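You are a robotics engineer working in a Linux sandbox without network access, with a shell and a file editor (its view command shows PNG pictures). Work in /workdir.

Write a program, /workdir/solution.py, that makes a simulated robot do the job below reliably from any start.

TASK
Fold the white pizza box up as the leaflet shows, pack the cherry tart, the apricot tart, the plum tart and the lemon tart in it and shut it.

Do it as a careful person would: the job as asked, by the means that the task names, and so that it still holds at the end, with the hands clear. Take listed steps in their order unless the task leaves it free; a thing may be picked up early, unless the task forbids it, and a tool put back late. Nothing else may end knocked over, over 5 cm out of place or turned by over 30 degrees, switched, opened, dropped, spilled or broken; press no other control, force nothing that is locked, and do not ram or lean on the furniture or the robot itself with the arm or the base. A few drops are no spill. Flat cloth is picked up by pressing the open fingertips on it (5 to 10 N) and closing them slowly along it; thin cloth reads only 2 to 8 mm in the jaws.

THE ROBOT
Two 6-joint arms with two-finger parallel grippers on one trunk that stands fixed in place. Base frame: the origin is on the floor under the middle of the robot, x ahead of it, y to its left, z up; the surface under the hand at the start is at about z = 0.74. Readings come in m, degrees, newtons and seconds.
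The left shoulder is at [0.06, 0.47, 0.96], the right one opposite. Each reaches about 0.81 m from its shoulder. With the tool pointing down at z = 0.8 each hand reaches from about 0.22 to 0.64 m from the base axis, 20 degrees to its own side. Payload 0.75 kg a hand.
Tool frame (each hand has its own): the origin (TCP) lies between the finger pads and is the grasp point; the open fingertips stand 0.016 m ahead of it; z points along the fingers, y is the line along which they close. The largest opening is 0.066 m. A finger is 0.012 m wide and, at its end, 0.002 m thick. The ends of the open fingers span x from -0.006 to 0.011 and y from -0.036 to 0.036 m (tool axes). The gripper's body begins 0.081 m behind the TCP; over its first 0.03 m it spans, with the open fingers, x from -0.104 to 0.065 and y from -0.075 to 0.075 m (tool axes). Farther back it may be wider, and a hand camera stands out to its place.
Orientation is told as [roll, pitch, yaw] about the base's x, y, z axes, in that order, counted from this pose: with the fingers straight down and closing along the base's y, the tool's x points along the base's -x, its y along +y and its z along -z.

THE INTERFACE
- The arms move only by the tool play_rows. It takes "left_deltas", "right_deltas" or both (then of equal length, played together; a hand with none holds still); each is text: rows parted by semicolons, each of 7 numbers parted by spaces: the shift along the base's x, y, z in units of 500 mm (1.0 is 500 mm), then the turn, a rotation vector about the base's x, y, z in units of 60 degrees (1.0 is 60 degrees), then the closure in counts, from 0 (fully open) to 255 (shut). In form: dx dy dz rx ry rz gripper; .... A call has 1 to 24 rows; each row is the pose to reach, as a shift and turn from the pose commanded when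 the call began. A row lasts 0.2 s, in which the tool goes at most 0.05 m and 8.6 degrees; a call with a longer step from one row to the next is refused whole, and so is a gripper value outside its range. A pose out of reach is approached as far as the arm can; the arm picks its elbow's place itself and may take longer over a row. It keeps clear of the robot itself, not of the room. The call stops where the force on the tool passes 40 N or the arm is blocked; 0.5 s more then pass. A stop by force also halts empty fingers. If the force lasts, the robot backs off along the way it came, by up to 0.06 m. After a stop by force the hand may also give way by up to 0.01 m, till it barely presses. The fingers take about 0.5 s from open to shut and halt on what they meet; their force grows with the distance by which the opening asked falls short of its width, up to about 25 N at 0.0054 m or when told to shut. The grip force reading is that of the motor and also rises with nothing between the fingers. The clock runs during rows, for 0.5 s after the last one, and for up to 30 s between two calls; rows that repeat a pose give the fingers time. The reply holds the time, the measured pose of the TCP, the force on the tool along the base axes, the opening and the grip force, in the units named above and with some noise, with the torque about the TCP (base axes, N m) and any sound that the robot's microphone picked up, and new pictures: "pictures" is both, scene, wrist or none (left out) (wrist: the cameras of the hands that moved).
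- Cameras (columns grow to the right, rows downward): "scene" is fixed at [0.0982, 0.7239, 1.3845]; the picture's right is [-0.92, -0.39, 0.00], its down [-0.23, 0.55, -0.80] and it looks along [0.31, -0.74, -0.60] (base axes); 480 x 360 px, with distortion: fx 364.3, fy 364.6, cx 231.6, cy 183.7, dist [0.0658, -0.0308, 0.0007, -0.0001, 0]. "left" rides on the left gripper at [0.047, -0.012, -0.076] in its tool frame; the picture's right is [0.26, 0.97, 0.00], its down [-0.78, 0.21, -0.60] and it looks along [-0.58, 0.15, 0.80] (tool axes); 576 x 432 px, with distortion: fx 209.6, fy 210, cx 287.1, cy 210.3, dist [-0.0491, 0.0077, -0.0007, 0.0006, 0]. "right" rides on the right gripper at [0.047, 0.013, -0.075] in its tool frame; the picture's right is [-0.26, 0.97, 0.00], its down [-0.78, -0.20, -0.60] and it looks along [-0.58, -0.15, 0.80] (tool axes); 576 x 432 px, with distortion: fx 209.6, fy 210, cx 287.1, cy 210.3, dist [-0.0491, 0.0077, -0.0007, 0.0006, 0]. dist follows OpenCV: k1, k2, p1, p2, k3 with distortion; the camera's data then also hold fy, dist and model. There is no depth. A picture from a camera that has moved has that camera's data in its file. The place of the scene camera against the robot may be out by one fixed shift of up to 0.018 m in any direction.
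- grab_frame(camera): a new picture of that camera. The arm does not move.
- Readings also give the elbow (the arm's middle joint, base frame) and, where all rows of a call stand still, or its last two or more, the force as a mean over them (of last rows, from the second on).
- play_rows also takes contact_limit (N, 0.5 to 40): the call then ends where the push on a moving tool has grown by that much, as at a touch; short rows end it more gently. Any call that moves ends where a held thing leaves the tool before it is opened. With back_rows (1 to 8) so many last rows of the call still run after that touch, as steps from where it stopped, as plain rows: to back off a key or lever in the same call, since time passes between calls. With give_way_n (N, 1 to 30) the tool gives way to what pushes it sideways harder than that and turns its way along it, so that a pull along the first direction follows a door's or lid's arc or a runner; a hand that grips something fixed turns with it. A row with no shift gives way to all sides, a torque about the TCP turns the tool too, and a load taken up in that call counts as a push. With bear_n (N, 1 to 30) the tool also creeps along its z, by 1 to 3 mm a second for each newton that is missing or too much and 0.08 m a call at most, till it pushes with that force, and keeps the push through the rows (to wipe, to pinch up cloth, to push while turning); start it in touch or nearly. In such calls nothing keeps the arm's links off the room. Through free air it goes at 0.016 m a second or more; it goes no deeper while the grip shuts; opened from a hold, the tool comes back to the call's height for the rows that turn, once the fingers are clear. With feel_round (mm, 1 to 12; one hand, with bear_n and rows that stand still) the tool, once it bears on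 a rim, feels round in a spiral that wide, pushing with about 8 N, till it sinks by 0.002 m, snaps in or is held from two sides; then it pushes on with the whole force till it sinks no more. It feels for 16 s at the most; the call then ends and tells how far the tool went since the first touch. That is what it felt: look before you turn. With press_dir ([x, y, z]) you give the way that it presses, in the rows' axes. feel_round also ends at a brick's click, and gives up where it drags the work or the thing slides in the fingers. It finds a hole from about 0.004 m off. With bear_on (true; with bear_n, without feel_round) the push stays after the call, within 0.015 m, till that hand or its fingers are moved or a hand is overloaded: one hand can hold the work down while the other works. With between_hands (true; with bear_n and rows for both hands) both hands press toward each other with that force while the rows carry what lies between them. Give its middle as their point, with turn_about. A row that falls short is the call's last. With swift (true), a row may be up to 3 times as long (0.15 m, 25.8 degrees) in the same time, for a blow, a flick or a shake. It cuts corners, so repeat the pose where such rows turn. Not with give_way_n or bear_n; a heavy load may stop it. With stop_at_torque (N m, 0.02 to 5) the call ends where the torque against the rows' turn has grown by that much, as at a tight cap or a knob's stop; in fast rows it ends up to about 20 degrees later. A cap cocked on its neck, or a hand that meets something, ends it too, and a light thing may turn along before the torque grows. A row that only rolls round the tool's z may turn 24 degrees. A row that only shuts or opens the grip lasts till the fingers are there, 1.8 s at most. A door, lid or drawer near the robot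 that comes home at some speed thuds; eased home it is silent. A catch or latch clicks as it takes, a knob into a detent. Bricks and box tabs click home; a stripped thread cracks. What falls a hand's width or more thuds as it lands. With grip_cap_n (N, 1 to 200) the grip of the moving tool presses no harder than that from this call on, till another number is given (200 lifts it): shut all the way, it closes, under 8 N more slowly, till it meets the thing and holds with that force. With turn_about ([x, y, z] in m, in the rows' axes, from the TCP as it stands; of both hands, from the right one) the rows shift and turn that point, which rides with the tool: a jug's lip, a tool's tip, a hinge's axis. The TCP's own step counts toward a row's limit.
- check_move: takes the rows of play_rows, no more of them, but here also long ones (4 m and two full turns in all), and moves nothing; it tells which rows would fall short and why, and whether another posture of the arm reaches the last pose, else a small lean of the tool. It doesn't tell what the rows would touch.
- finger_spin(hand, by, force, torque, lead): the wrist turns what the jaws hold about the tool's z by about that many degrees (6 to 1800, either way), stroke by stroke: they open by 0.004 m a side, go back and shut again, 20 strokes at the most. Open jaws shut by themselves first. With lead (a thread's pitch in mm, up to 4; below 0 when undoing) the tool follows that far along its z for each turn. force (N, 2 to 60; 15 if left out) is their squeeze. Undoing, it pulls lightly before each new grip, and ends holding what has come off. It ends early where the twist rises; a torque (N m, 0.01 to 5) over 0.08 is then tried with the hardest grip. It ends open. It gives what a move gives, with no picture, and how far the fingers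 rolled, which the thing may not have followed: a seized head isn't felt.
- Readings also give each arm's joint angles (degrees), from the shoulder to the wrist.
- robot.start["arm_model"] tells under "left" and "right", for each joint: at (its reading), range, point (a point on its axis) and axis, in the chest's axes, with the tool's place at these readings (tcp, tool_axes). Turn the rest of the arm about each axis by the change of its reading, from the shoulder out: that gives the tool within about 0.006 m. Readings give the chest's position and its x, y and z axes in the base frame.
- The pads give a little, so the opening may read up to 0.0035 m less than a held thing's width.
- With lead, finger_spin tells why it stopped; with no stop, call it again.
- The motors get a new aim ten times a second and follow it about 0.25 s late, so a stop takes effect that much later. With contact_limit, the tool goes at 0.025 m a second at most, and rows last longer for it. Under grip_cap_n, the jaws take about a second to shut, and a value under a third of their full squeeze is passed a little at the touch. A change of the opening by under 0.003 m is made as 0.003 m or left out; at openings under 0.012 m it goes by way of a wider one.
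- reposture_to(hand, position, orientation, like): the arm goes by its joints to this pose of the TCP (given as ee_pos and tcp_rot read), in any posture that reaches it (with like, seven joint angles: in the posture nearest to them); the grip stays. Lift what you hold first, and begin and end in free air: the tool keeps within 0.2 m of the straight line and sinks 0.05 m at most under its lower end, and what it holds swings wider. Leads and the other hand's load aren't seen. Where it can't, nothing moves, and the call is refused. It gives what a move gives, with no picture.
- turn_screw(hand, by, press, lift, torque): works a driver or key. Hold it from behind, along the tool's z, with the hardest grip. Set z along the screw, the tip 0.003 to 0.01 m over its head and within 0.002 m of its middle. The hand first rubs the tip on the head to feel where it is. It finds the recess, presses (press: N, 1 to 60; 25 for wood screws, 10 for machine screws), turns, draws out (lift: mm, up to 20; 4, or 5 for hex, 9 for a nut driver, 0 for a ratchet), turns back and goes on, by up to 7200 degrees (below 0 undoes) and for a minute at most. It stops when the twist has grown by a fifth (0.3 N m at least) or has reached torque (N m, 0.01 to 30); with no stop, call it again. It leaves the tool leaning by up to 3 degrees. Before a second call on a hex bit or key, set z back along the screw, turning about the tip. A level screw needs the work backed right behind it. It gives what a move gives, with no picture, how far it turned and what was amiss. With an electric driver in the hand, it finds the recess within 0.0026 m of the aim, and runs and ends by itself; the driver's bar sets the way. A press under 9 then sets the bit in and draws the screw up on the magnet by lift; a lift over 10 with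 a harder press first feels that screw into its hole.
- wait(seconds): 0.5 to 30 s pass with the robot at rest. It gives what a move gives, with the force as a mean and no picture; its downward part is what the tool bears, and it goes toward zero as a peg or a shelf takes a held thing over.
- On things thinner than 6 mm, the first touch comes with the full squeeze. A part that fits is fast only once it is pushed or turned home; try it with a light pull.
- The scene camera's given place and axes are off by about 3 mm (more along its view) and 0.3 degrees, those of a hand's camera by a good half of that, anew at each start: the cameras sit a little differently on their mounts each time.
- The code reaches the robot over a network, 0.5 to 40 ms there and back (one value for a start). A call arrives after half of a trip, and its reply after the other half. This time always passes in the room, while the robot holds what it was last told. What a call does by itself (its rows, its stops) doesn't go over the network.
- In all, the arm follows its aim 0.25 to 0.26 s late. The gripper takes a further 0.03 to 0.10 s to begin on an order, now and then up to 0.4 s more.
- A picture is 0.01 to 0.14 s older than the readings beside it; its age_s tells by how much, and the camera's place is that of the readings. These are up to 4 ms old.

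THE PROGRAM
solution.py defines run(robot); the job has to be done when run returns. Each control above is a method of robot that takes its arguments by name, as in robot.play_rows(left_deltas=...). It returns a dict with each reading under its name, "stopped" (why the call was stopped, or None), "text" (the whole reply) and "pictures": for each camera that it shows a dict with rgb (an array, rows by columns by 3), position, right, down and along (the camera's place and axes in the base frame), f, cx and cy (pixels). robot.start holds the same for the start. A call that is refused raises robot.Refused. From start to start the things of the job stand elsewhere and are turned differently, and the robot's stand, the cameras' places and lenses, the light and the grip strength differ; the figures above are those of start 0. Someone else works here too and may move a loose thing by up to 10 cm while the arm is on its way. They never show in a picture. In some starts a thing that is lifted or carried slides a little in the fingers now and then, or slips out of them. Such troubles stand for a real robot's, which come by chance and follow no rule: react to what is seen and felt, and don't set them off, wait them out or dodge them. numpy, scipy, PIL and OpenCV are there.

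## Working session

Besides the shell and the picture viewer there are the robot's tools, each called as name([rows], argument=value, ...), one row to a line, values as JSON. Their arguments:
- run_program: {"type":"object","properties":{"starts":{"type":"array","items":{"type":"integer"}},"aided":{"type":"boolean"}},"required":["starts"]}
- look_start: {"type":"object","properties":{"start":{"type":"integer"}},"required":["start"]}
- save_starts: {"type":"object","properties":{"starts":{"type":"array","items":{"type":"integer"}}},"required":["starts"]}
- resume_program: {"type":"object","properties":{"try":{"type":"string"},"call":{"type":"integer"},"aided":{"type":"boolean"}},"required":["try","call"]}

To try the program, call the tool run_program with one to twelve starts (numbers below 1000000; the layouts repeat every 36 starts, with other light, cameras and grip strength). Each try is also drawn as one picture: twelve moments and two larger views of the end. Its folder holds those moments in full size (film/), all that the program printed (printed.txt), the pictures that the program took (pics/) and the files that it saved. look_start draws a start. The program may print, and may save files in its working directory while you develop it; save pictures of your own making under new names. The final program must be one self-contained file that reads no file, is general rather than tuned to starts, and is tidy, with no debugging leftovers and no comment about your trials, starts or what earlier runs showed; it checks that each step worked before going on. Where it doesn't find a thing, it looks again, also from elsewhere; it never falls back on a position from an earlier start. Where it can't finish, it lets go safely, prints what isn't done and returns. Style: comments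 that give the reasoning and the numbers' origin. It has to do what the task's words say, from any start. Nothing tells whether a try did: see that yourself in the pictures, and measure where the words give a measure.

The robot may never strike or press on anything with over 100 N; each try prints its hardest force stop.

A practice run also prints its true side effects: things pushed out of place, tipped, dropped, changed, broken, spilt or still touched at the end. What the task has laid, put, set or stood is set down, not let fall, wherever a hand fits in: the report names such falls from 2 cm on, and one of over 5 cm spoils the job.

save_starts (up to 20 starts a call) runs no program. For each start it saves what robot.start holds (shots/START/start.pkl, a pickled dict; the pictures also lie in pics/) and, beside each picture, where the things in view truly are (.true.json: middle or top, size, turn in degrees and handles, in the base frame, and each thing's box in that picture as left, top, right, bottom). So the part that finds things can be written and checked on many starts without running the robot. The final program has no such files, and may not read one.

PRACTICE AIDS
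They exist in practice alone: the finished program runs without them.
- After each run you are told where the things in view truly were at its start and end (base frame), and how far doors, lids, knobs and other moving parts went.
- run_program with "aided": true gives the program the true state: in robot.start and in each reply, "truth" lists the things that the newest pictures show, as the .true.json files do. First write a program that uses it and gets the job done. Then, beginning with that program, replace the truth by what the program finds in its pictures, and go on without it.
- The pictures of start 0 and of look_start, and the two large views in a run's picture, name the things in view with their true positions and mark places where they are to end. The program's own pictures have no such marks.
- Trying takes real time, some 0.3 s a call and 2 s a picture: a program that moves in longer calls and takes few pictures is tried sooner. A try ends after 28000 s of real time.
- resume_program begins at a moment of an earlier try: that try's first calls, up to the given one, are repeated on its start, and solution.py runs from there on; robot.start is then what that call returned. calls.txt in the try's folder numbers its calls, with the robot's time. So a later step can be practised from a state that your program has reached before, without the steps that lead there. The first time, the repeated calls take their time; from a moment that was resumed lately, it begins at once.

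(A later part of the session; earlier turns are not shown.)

View /workdir/w/s0_scene.png

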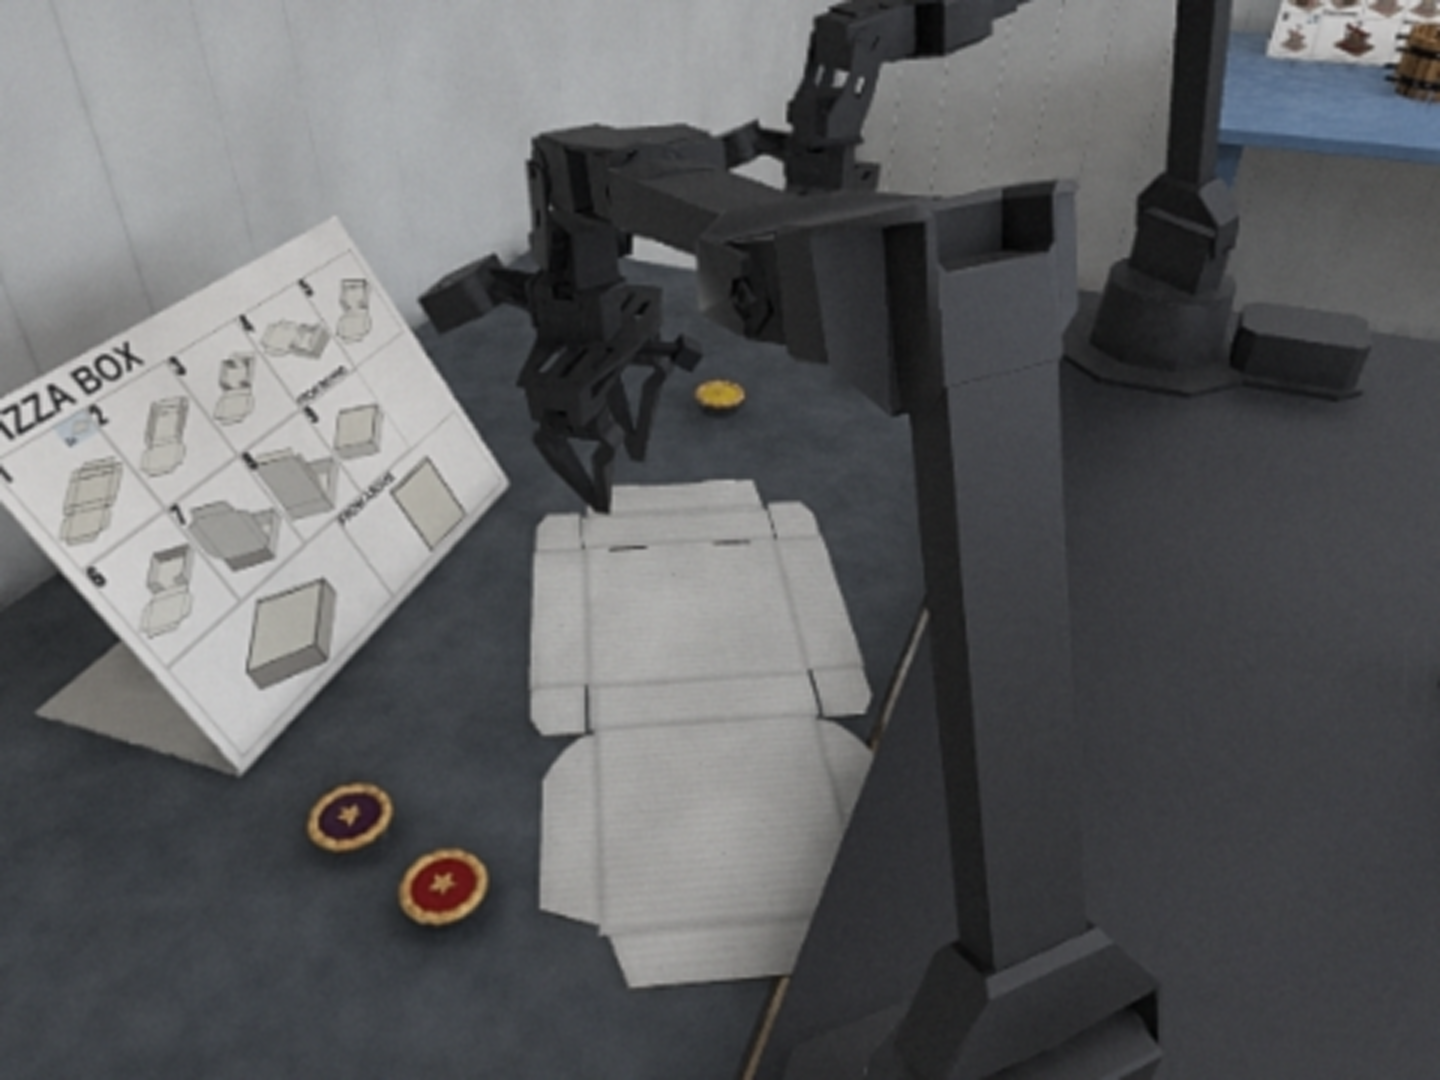

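View /workdir/w/s0_left.png

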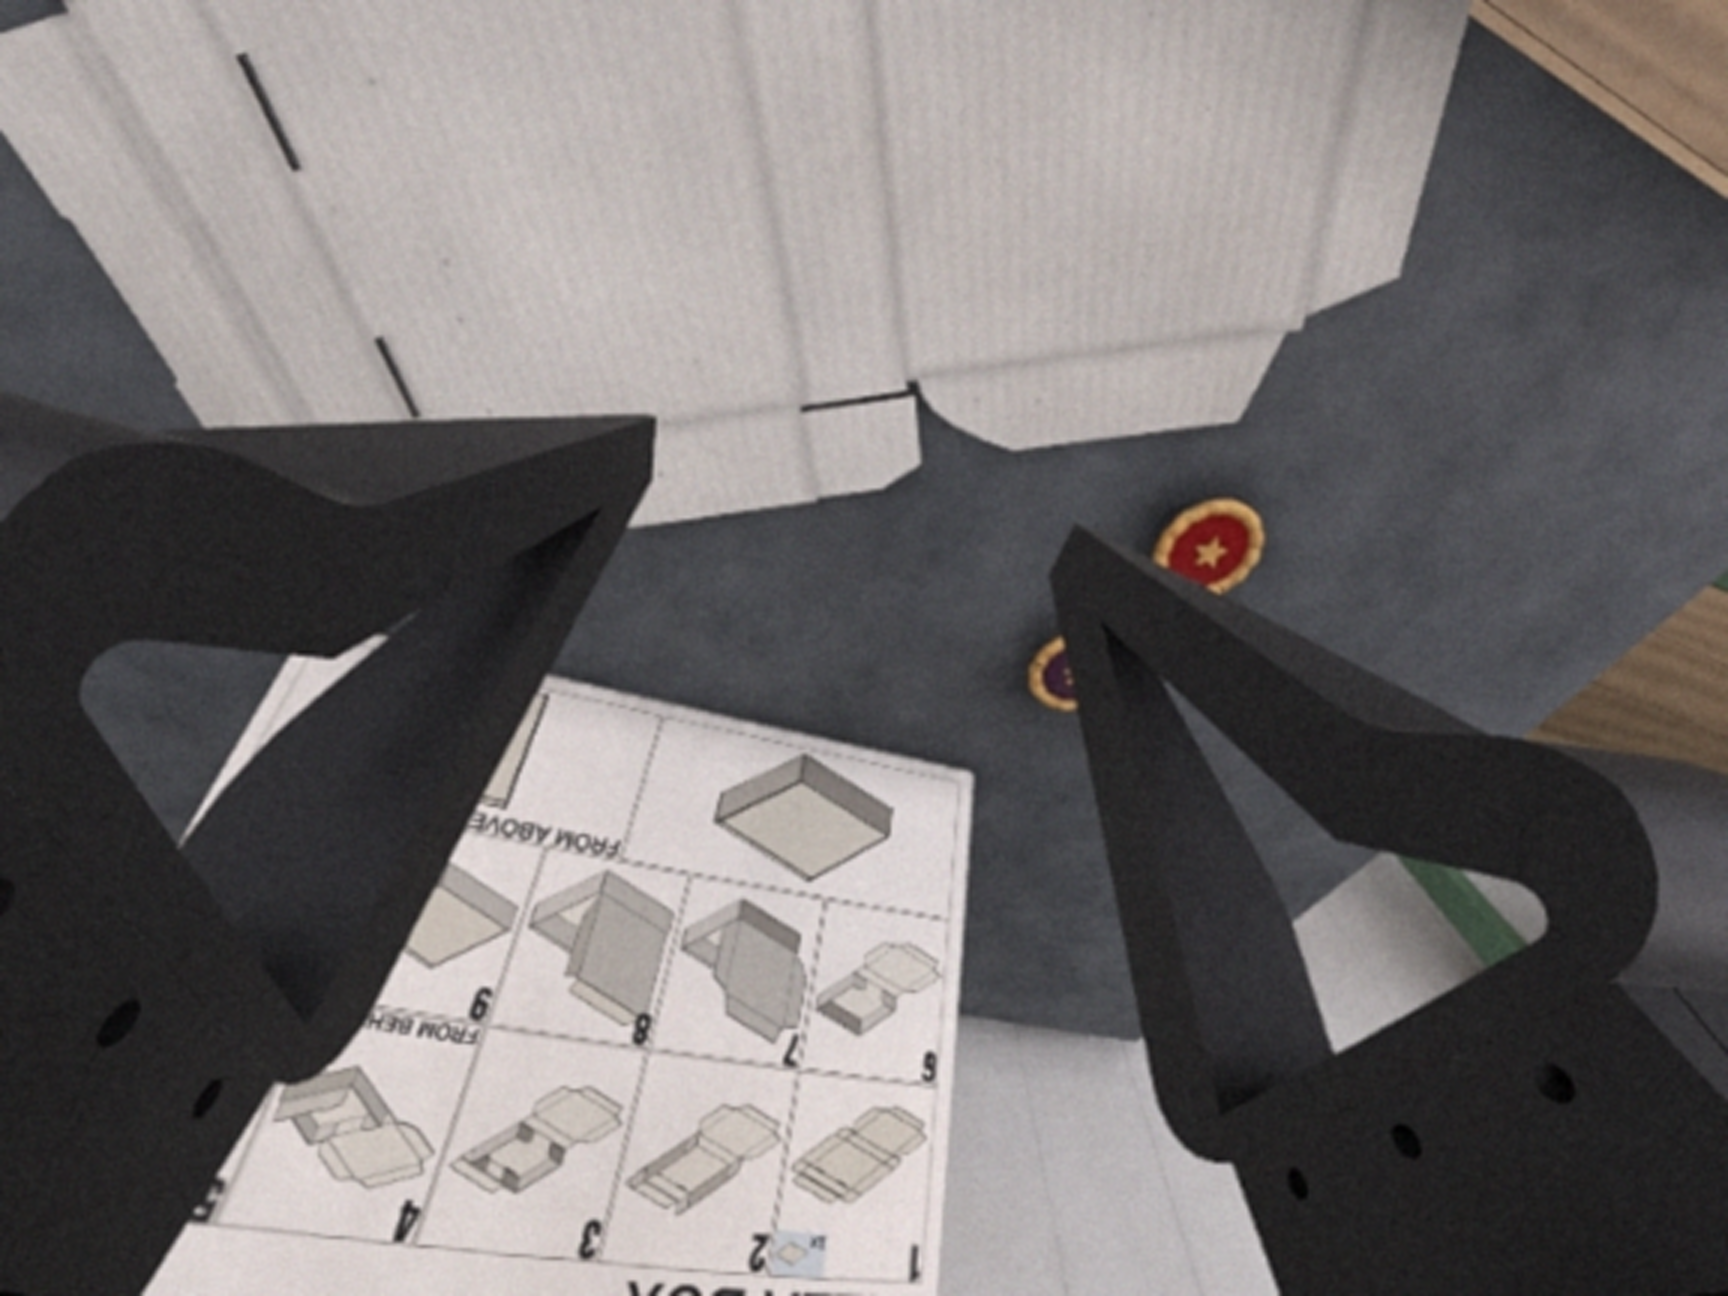

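View /workdir/w/scenes0.png

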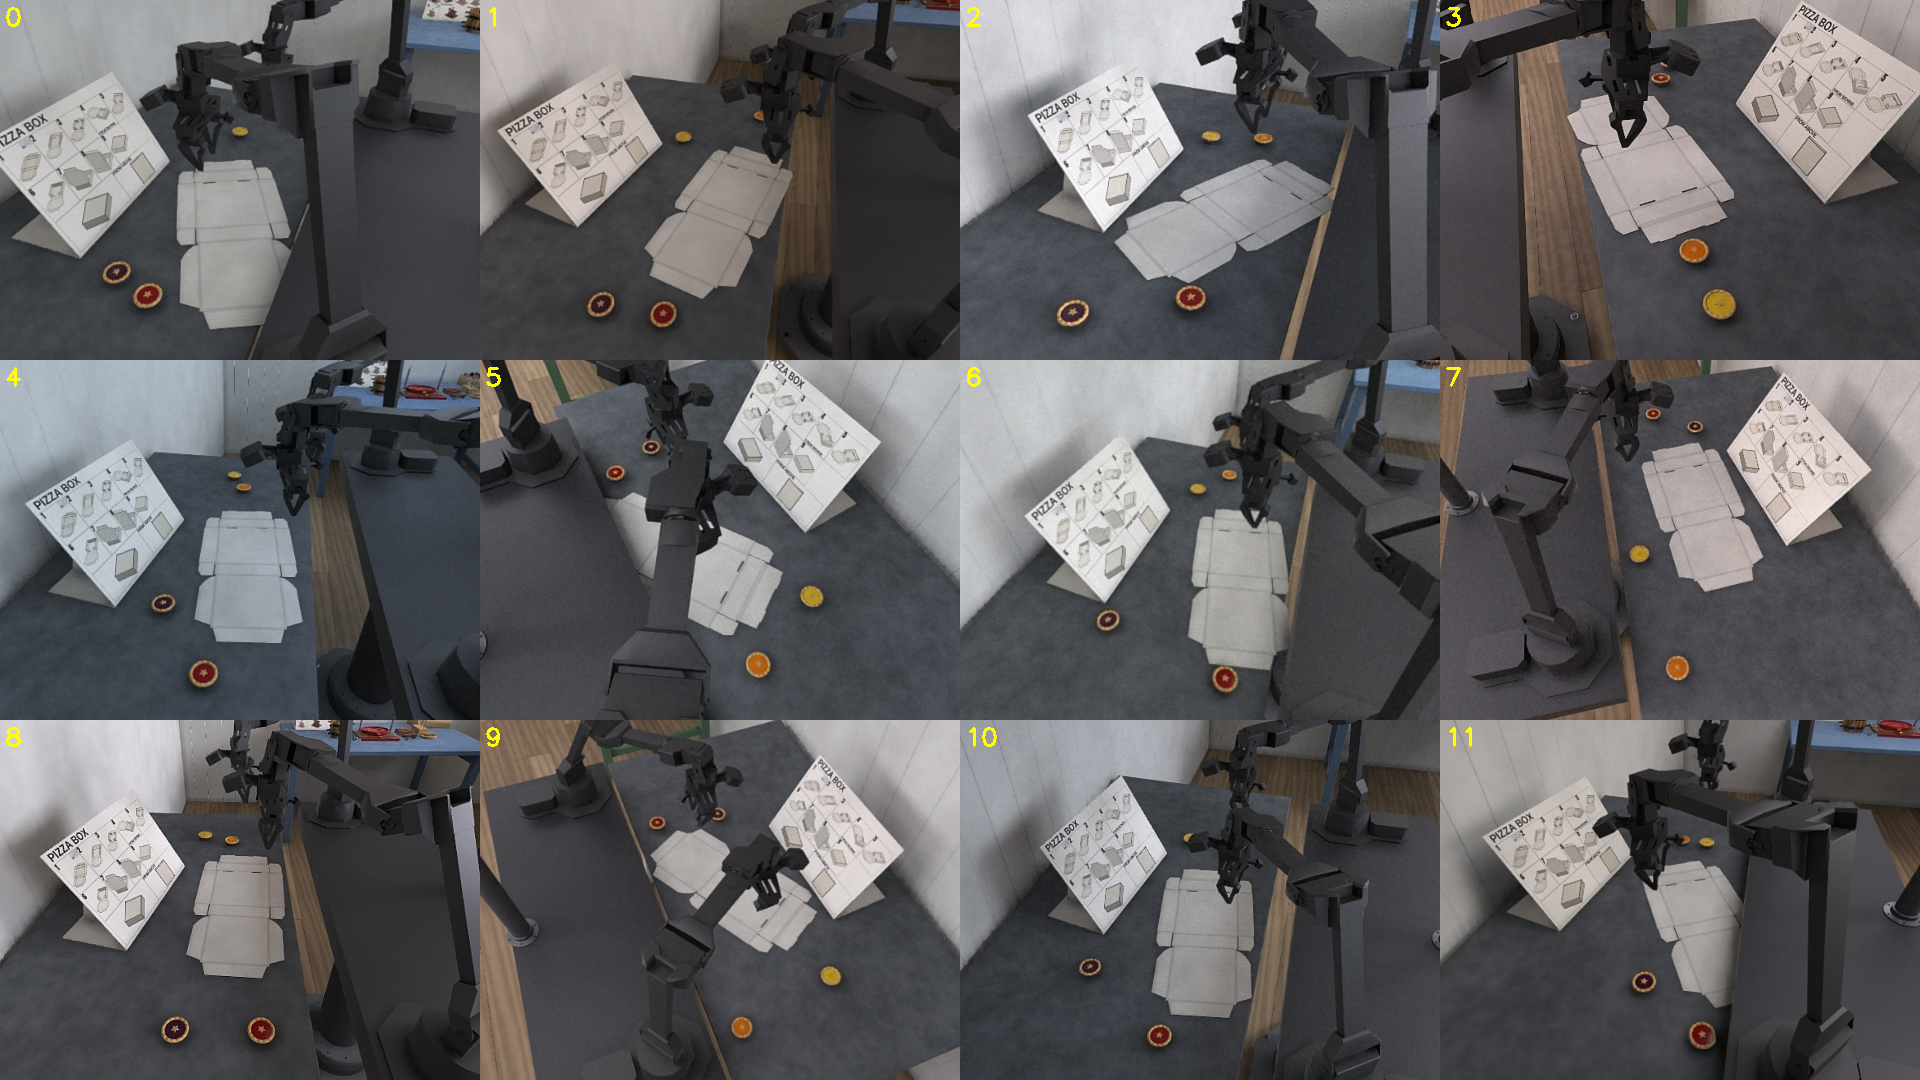

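View /workdir/w/scenes1.png

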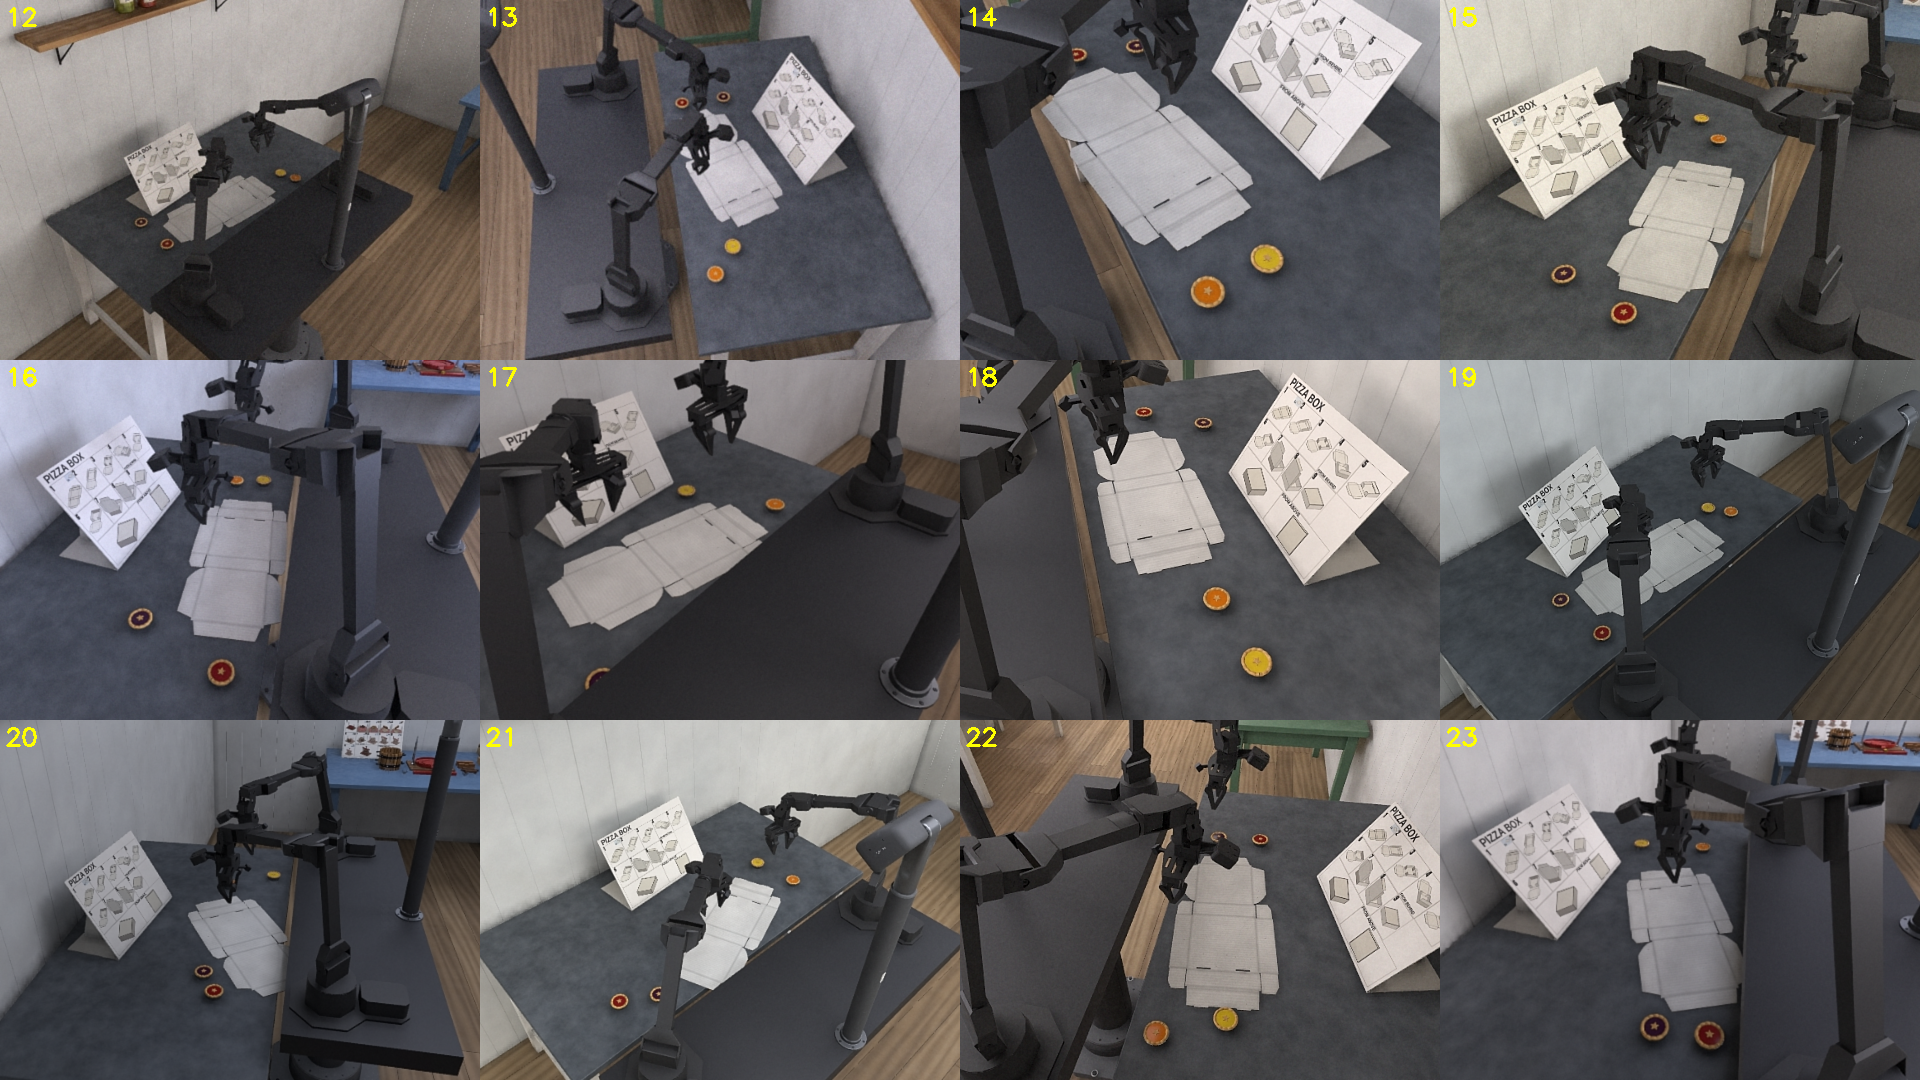

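```bash
cd /workdir && cat > w/geo.py <<'E'
import json,numpy as np,pickle,collections
acc=collections.defaultdict(list)
for s in range(36):
    T={}
    for c in ['scene','left','right']:
        for t in json.load(open(f'shots/{s}/pics/000_{c}.true.json'))['things']: T[t['name']]=t
    b=T['white pizza box']; ins=T.get('white pizza box inside')
    yaw=np.radians(b['yaw']); R=np.array([[np.cos(yaw),-np.sin(yaw),0],[np.sin(yaw),np.cos(yaw),0],[0,0,1]])
    o=np.array(b['centre'])
    d=pickle.load(open(f'shots/{s}/start.pkl','rb'))
    print(s,b['centre'],b['size'],b['yaw'],ins['size'],[ (n[:3],T[n]['centre'][:2],T[n]['size'][0]) for n in sorted(T) if 'tart' in n], d['arm_model']['left']['point'][1], d['chest position'])
    for n,t in T.items():
        if n.startswith('white pizza box '):
            for k in ['centre','pivot','top']:
                if k in t: acc[(n[16:],k)].append(R.T@(np.array(t[k])-o))
            if 'handles' in t: acc[(n[16:],'handle')].append(R.T@(np.array(t['handles'][0])-o))
            if 'axis' in t: acc[(n[16:],'axis')].append(R.T@(np.array(t['axis']))/1000); acc[(n[16:],'so')].append(np.array(t['shut_open'])/1000)
for k in sorted(acc): print(k,len(acc[k]),np.round(np.mean(acc[k],0)*1000,1),np.round(np.std(acc[k],0)*1000,1))
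E
python3 w/geo.py
```

```text
0 [0.393, 0.02, 0.741] [0.183, 0.193, 0.003] 28.0 [0.156, 0.156] [('apr', [0.357, -0.462], 0.056), ('che', [0.42, 0.368], 0.056), ('lem', [0.501, -0.327], 0.056), ('plu', [0.512, 0.344], 0.056)] [0.06, 0.47, 0.0] [-0.0, -0.0001, 0.9599]
1 [0.447, 0.033, 0.741] [0.183, 0.193, 0.003] -12.0 [0.156, 0.156] [('apr', [0.426, -0.368], 0.056), ('che', [0.525, 0.468], 0.056), ('lem', [0.674, -0.166], 0.056), ('plu', [0.664, 0.479], 0.056)] [0.06, 0.47, 0.0] [0.0, -0.0001, 0.96]
2 [0.36, -0.073, 0.741] [0.183, 0.193, 0.003] -30.0 [0.156, 0.156] [('apr', [0.424, -0.364], 0.056), ('che', [0.381, 0.299], 0.056), ('lem', [0.577, -0.313], 0.056), ('plu', [0.563, 0.415], 0.056)] [0.06, 0.47, 0.0] [-0.0, -0.0001, 0.9599]
3 [0.461, -0.013, 0.741] [0.183, 0.193, 0.003] 8.0 [0.156, 0.156] [('apr', [0.477, -0.272], 0.056), ('che', [0.581, 0.374], 0.056), ('lem', [0.484, -0.391], 0.056), ('plu', [0.632, 0.461], 0.056)] [0.06, 0.47, 0.0] [0.0, -0.0, 0.9601]
4 [0.496, -0.003, 0.741] [0.183, 0.193, 0.003] 8.0 [0.156, 0.156] [('apr', [0.556, -0.356], 0.056), ('che', [0.523, 0.461], 0.056), ('lem', [0.61, -0.462], 0.056), ('plu', [0.663, 0.294], 0.056)] [0.06, 0.47, 0.0] [0.0, 0.0001, 0.96]
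5 [0.338, -0.009, 0.741] [0.183, 0.193, 0.003] 35.0 [0.156, 0.156] [('apr', [0.34, -0.297], 0.056), ('che', [0.242, 0.395], 0.056), ('lem', [0.544, -0.215], 0.056), ('plu', [0.381, 0.446], 0.056)] [0.06, 0.47, 0.0] [-0.0, 0.0001, 0.9599]
6 [0.36, -0.021, 0.741] [0.183, 0.193, 0.003] 14.0 [0.156, 0.156] [('apr', [0.497, -0.394], 0.056), ('che', [0.297, 0.38], 0.056), ('lem', [0.584, -0.266], 0.056), ('plu', [0.618, 0.338], 0.056)] [0.06, 0.47, 0.0] [0.0, -0.0, 0.9601]
7 [0.466, 0.008, 0.741] [0.183, 0.193, 0.003] -176.0 [0.156, 0.156] [('apr', [0.303, -0.55], 0.056), ('che', [0.402, 0.376], 0.056), ('lem', [0.259, -0.217], 0.056), ('plu', [0.541, 0.276], 0.056)] [0.06, 0.47, 0.0] [-0.0001, -0.0001, 0.9601]
8 [0.41, -0.125, 0.741] [0.183, 0.193, 0.003] -2.0 [0.156, 0.156] [('apr', [0.45, -0.415], 0.056), ('che', [0.361, 0.388], 0.056), ('lem', [0.56, -0.455], 0.056), ('plu', [0.538, 0.393], 0.056)] [0.06, 0.47, 0.0] [-0.0001, 0.0, 0.9601]
9 [0.467, -0.075, 0.741] [0.183, 0.193, 0.003] 30.0 [0.156, 0.156] [('apr', [0.272, -0.454], 0.056), ('che', [0.284, 0.322], 0.056), ('lem', [0.568, -0.411], 0.056), ('plu', [0.498, 0.283], 0.056)] [0.06, 0.47, 0.0] [-0.0001, 0.0001, 0.96]
10 [0.432, -0.053, 0.741] [0.183, 0.193, 0.003] 10.0 [0.156, 0.156] [('apr', [0.433, -0.47], 0.056), ('che', [0.443, 0.393], 0.056), ('lem', [0.567, -0.39], 0.056), ('plu', [0.68, 0.244], 0.056)] [0.06, 0.47, 0.0] [-0.0, -0.0, 0.96]
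11 [0.327, -0.037, 0.741] [0.183, 0.193, 0.003] 29.0 [0.156, 0.156] [('apr', [0.435, -0.352], 0.056), ('che', [0.229, 0.396], 0.056), ('lem', [0.341, -0.356], 0.056), ('plu', [0.385, 0.301], 0.056)] [0.06, 0.47, 0.0] [-0.0, 0.0001, 0.9599]
12 [0.41, -0.096, 0.741] [0.183, 0.193, 0.003] -6.0 [0.156, 0.156] [('apr', [0.291, -0.424], 0.056), ('che', [0.405, 0.335], 0.056), ('lem', [0.373, -0.407], 0.056), ('plu', [0.596, 0.324], 0.056)] [0.06, 0.47, 0.0] [-0.0001, 0.0002, 0.9601]
13 [0.478, -0.019, 0.741] [0.183, 0.193, 0.003] 18.0 [0.156, 0.156] [('apr', [0.343, -0.406], 0.056), ('che', [0.337, 0.39], 0.056), ('lem', [0.419, -0.315], 0.056), ('plu', [0.517, 0.395], 0.056)] [0.06, 0.47, 0.0] [0.0001, 0.0, 0.9601]
14 [0.38, -0.098, 0.741] [0.183, 0.193, 0.003] 9.0 [0.156, 0.156] [('apr', [0.334, -0.409], 0.056), ('che', [0.341, 0.334], 0.056), ('lem', [0.455, -0.398], 0.056), ('plu', [0.495, 0.304], 0.056)] [0.06, 0.47, 0.0] [-0.0001, -0.0, 0.9601]
15 [0.462, 0.102, 0.741] [0.183, 0.193, 0.003] 8.0 [0.156, 0.156] [('apr', [0.498, -0.236], 0.056), ('che', [0.431, 0.541], 0.056), ('lem', [0.607, -0.351], 0.056), ('plu', [0.614, 0.501], 0.056)] [0.06, 0.47, 0.0] [0.0002, -0.0001, 0.9601]
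16 [0.331, -0.021, 0.741] [0.183, 0.193, 0.003] 5.0 [0.156, 0.156] [('apr', [0.412, -0.323], 0.056), ('che', [0.284, 0.434], 0.056), ('lem', [0.311, -0.349], 0.056), ('plu', [0.503, 0.345], 0.056)] [0.06, 0.47, 0.0] [-0.0, 0.0, 0.9601]
17 [0.372, -0.104, 0.741] [0.183, 0.193, 0.003] -12.0 [0.156, 0.156] [('apr', [0.298, -0.385], 0.056), ('che', [0.541, 0.301], 0.056), ('lem', [0.55, -0.266], 0.056), ('plu', [0.218, 0.31], 0.056)] [0.06, 0.47, 0.0] [0.0001, -0.0002, 0.96]
18 [0.378, 0.066, 0.741] [0.183, 0.193, 0.003] -1.0 [0.156, 0.156] [('apr', [0.429, -0.252], 0.056), ('che', [0.446, 0.526], 0.056), ('lem', [0.452, -0.405], 0.056), ('plu', [0.613, 0.407], 0.056)] [0.06, 0.47, 0.0] [-0.0, -0.0, 0.9601]
19 [0.434, -0.038, 0.741] [0.183, 0.193, 0.003] -7.0 [0.156, 0.156] [('apr', [0.408, -0.364], 0.056), ('che', [0.334, 0.377], 0.056), ('lem', [0.49, -0.32], 0.056), ('plu', [0.538, 0.384], 0.056)] [0.06, 0.47, 0.0] [0.0001, 0.0, 0.96]
20 [0.375, 0.028, 0.741] [0.183, 0.193, 0.003] 32.0 [0.156, 0.156] [('apr', [0.443, -0.255], 0.056), ('che', [0.385, 0.393], 0.056), ('lem', [0.274, -0.356], 0.056), ('plu', [0.433, 0.31], 0.056)] [0.06, 0.47, 0.0] [0.0001, -0.0, 0.9598]
21 [0.434, -0.171, 0.741] [0.183, 0.193, 0.003] 23.0 [0.156, 0.156] [('apr', [0.405, -0.471], 0.056), ('che', [0.39, 0.402], 0.056), ('lem', [0.582, -0.445], 0.056), ('plu', [0.326, 0.291], 0.056)] [0.06, 0.47, 0.0] [-0.0, 0.0001, 0.96]
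22 [0.433, -0.051, 0.741] [0.183, 0.193, 0.003] 6.0 [0.156, 0.156] [('apr', [0.319, -0.343], 0.056), ('che', [0.504, 0.412], 0.056), ('lem', [0.466, -0.283], 0.056), ('plu', [0.359, 0.401], 0.056)] [0.06, 0.47, 0.0] [-0.0001, 0.0001, 0.9599]
23 [0.378, -0.105, 0.741] [0.183, 0.193, 0.003] 21.0 [0.156, 0.156] [('apr', [0.341, -0.454], 0.056), ('che', [0.233, 0.311], 0.056), ('lem', [0.573, -0.438], 0.056), ('plu', [0.34, 0.315], 0.056)] [0.06, 0.47, 0.0] [0.0001, 0.0001, 0.9601]
24 [0.386, -0.046, 0.741] [0.183, 0.193, 0.003] 18.0 [0.156, 0.156] [('apr', [0.41, -0.424], 0.056), ('che', [0.398, 0.374], 0.056), ('lem', [0.609, -0.405], 0.056), ('plu', [0.551, 0.295], 0.056)] [0.06, 0.47, 0.0] [0.0, 0.0001, 0.96]
25 [0.379, -0.05, 0.741] [0.183, 0.193, 0.003] 8.0 [0.156, 0.156] [('apr', [0.333, -0.448], 0.056), ('che', [0.429, 0.393], 0.056), ('lem', [0.652, -0.234], 0.056), ('plu', [0.543, 0.35], 0.056)] [0.06, 0.47, 0.0] [0.0, -0.0001, 0.96]
26 [0.42, 0.02, 0.741] [0.183, 0.193, 0.003] -14.0 [0.156, 0.156] [('apr', [0.31, -0.305], 0.056), ('che', [0.263, 0.307], 0.056), ('lem', [0.446, -0.408], 0.056), ('plu', [0.285, 0.43], 0.056)] [0.06, 0.47, 0.0] [0.0002, 0.0001, 0.9602]
27 [0.435, -0.112, 0.741] [0.183, 0.193, 0.003] -6.0 [0.156, 0.156] [('apr', [0.559, -0.45], 0.056), ('che', [0.437, 0.486], 0.056), ('lem', [0.396, -0.383], 0.056), ('plu', [0.37, 0.331], 0.056)] [0.06, 0.47, 0.0] [-0.0001, -0.0001, 0.96]
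28 [0.423, -0.06, 0.741] [0.183, 0.193, 0.003] -10.0 [0.156, 0.156] [('apr', [0.376, -0.367], 0.056), ('che', [0.495, 0.477], 0.056), ('lem', [0.631, -0.32], 0.056), ('plu', [0.335, 0.419], 0.056)] [0.06, 0.47, 0.0] [0.0002, -0.0002, 0.9601]
29 [0.359, -0.089, 0.741] [0.183, 0.193, 0.003] 24.0 [0.156, 0.156] [('apr', [0.341, -0.56], 0.056), ('che', [0.357, 0.329], 0.056), ('lem', [0.484, -0.459], 0.056), ('plu', [0.545, 0.288], 0.056)] [0.06, 0.47, 0.0] [-0.0, 0.0, 0.9599]
30 [0.328, 0.085, 0.741] [0.183, 0.193, 0.003] -9.0 [0.156, 0.156] [('apr', [0.286, -0.371], 0.056), ('che', [0.336, 0.513], 0.056), ('lem', [0.355, -0.232], 0.056), ('plu', [0.502, 0.521], 0.056)] [0.06, 0.47, 0.0] [-0.0, 0.0001, 0.9599]
31 [0.427, -0.055, 0.741] [0.183, 0.193, 0.003] 18.0 [0.156, 0.156] [('apr', [0.287, -0.313], 0.056), ('che', [0.532, 0.363], 0.056), ('lem', [0.531, -0.364], 0.056), ('plu', [0.314, 0.398], 0.056)] [0.06, 0.47, 0.0] [0.0, -0.0, 0.9599]
32 [0.403, -0.036, 0.741] [0.183, 0.193, 0.003] -20.0 [0.156, 0.156] [('apr', [0.264, -0.334], 0.056), ('che', [0.568, 0.392], 0.056), ('lem', [0.376, -0.42], 0.056), ('plu', [0.363, 0.357], 0.056)] [0.06, 0.47, 0.0] [0.0001, -0.0001, 0.9601]
33 [0.399, 0.07, 0.741] [0.183, 0.193, 0.003] -14.0 [0.156, 0.156] [('apr', [0.458, -0.259], 0.056), ('che', [0.388, 0.512], 0.056), ('lem', [0.596, -0.236], 0.056), ('plu', [0.555, 0.505], 0.056)] [0.06, 0.47, 0.0] [0.0001, -0.0, 0.9599]
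34 [0.396, -0.008, 0.741] [0.183, 0.193, 0.003] 27.0 [0.156, 0.156] [('apr', [0.326, -0.285], 0.056), ('che', [0.436, 0.47], 0.056), ('lem', [0.471, -0.334], 0.056), ('plu', [0.508, 0.316], 0.056)] [0.06, 0.47, 0.0] [-0.0001, 0.0, 0.9599]
35 [0.469, -0.01, 0.741] [0.183, 0.193, 0.003] -1.0 [0.156, 0.156] [('apr', [0.417, -0.323], 0.056), ('che', [0.325, 0.421], 0.056), ('lem', [0.547, -0.35], 0.056), ('plu', [0.648, 0.419], 0.056)] [0.06, 0.47, 0.0] [0.0, 0.0, 0.9599]
('back wall', 'axis') 36 [1. 0. 0.] [0. 0. 0.]
('back wall', 'centre') 36 [1.000e-01 1.208e+02 0.000e+00] [0.7 0.4 0. ]
('back wall', 'pivot') 36 [-0.  96.6  0. ] [0.6 0.4 0. ]
('back wall', 'so') 36 [90.  0.] [0. 0.]
('front wall', 'axis') 33 [-1. -0.  0.] [0. 0. 0.]
('front wall', 'centre') 33 [-1.000e-01 -1.208e+02  0.000e+00] [0.7 0.4 0. ]
('front wall', 'pivot') 33 [  0.1 -96.6   0. ] [0.6 0.4 0. ]
('front wall', 'so') 33 [90.  0.] [0. 0.]
('inner wall', 'axis') 27 [-1.  0.  0.] [0. 0. 0.]
('inner wall', 'centre') 27 [-1.00e-01 -1.75e+02  0.00e+00] [1.  0.2 0. ]
('inner wall', 'handle') 27 [  -0.2 -190.8    0. ] [1.  0.3 0. ]
('inner wall', 'pivot') 27 [-1.000e-01 -1.514e+02  0.000e+00] [0.9 0.3 0. ]
('inner wall', 'so') 27 [90.  0.] [0. 0.]
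('inside', 'top') 36 [-0.1  1.8  2. ] [0.3 0.4 0. ]
('left back ear', 'axis') 27 [1. 0. 0.] [0. 0. 0.]
('left back ear', 'centre') 27 [-115.4  120.1    0. ] [0.7 0.8 0. ]
('left back ear', 'handle') 27 [-105.9  140.8    0. ] [0.7 0.7 0. ]
('left back ear', 'pivot') 27 [-116.3   93.1    0. ] [0.6 0.8 0. ]
('left back ear', 'so') 27 [90.  0.] [0. 0.]
('left front ear', 'axis') 32 [-1. -0.  0.] [0. 0. 0.]
('left front ear', 'centre') 32 [-115.6 -122.4    0. ] [0.8 0.7 0. ]
('left front ear', 'handle') 32 [-105.8 -145.2    0. ] [0.8 0.7 0. ]
('left front ear', 'pivot') 32 [-116.1  -93.3    0. ] [0.6 0.7 0. ]
('left front ear', 'so') 32 [90.  0.] [0. 0.]
('left lid wing', 'axis') 31 [-0.  1.  0.] [0. 0. 0.]
('left lid wing', 'centre') 31 [-105.7  239.4    0. ] [1.3 0.7 0. ]
('left lid wing', 'handle') 31 [-118.9  250.4    0. ] [1.3 0.8 0. ]
('left lid wing', 'pivot') 31 [-86.9 236.4   0. ] [1.2 0.6 0. ]
('left lid wing', 'so') 31 [90.  0.] [0. 0.]
('left side', 'axis') 27 [-0.  1.  0.] [0. 0. 0.]
('left side', 'centre') 27 [-115.6   -0.     0. ] [0.4 0.7 0. ]
('left side', 'pivot') 27 [-91.5   0.1   0. ] [0.4 0.6 0. ]
('left side', 'so') 27 [90.  0.] [0. 0.]
('lid', 'axis') 33 [1. 0. 0.] [0. 0. 0.]
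('lid', 'centre') 33 [ -0.  236.2   0. ] [1.3 0.3 0. ]
('lid', 'pivot') 33 [ -0.  144.6   0. ] [0.8 0.4 0. ]
('lid', 'so') 33 [90.  0.] [0. 0.]
('lid flap', 'axis') 16 [1. 0. 0.] [0. 0. 0.]
('lid flap', 'centre') 16 [-2.000e-01  3.472e+02  0.000e+00] [1.8 0.3 0. ]
('lid flap', 'handle') 16 [-2.000e-01  3.594e+02  0.000e+00] [1.8 0.3 0. ]
('lid flap', 'pivot') 16 [-1.000e-01  3.274e+02  0.000e+00] [1.7 0.3 0. ]
('lid flap', 'so') 16 [90.  0.] [0. 0.]
('right back ear', 'axis') 19 [1. 0. 0.] [0. 0. 0.]
('right back ear', 'centre') 19 [115.2 120.2   0. ] [0.7 0.6 0. ]
('right back ear', 'handle') 19 [111.1 140.7   0. ] [0.7 0.6 0. ]
('right back ear', 'pivot') 19 [116.2  93.1   0. ] [0.6 0.5 0. ]
('right back ear', 'so') 19 [90.  0.] [0. 0.]
('right front ear', 'axis') 12 [-1.  0.  0.] [0. 0. 0.]
('right front ear', 'centre') 12 [ 115.3 -122.7    0. ] [0.7 0.6 0. ]
('right front ear', 'handle') 12 [ 110.7 -145.5    0. ] [0.9 0.6 0. ]
('right front ear', 'pivot') 12 [116.1 -93.5   0. ] [0.6 0.6 0. ]
('right front ear', 'so') 12 [90.  0.] [0. 0.]
('right lid wing', 'axis') 19 [ 0. -1.  0.] [0. 0. 0.]
('right lid wing', 'centre') 19 [105.6 239.4   0. ] [1.4 0.6 0. ]
('right lid wing', 'handle') 19 [118.7 250.4   0. ] [1.3 0.7 0. ]
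('right lid wing', 'pivot') 19 [ 86.8 236.4   0. ] [1.3 0.7 0. ]
('right lid wing', 'so') 19 [90.  0.] [0. 0.]
('right side', 'axis') 15 [-0. -1.  0.] [0. 0. 0.]
('right side', 'centre') 15 [115.8  -0.3   0. ] [0.5 0.5 0. ]
('right side', 'pivot') 15 [91.6 -0.1  0. ] [0.4 0.5 0. ]
('right side', 'so') 15 [90.  0.] [0. 0.]
('wall top', 'axis') 33 [-1.  0.  0.] [0. 0. 0.]
('wall top', 'centre') 33 [   0.  -148.3    0. ] [0.8 0.3 0. ]
('wall top', 'pivot') 33 [-1.000e-01 -1.446e+02  0.000e+00] [0.8 0.4 0. ]
('wall top', 'so') 33 [90.  0.] [0. 0.]
```

```bash
cd /workdir && python3 -c "
import pickle,numpy as np,cv2
for s,c in [(14,'scene'),(18,'scene')]:
    d=pickle.load(open(f'shots/{s}/start.pkl','rb'))
    cv2.imwrite(f'w/s{s}_{c}.png',cv2.resize(d['pictures'][c]['rgb'][:,:,::-1],None,fx=3.5,fy=3.5,interpolation=cv2.INTER_CUBIC))
"
```

```text
(no output)
```

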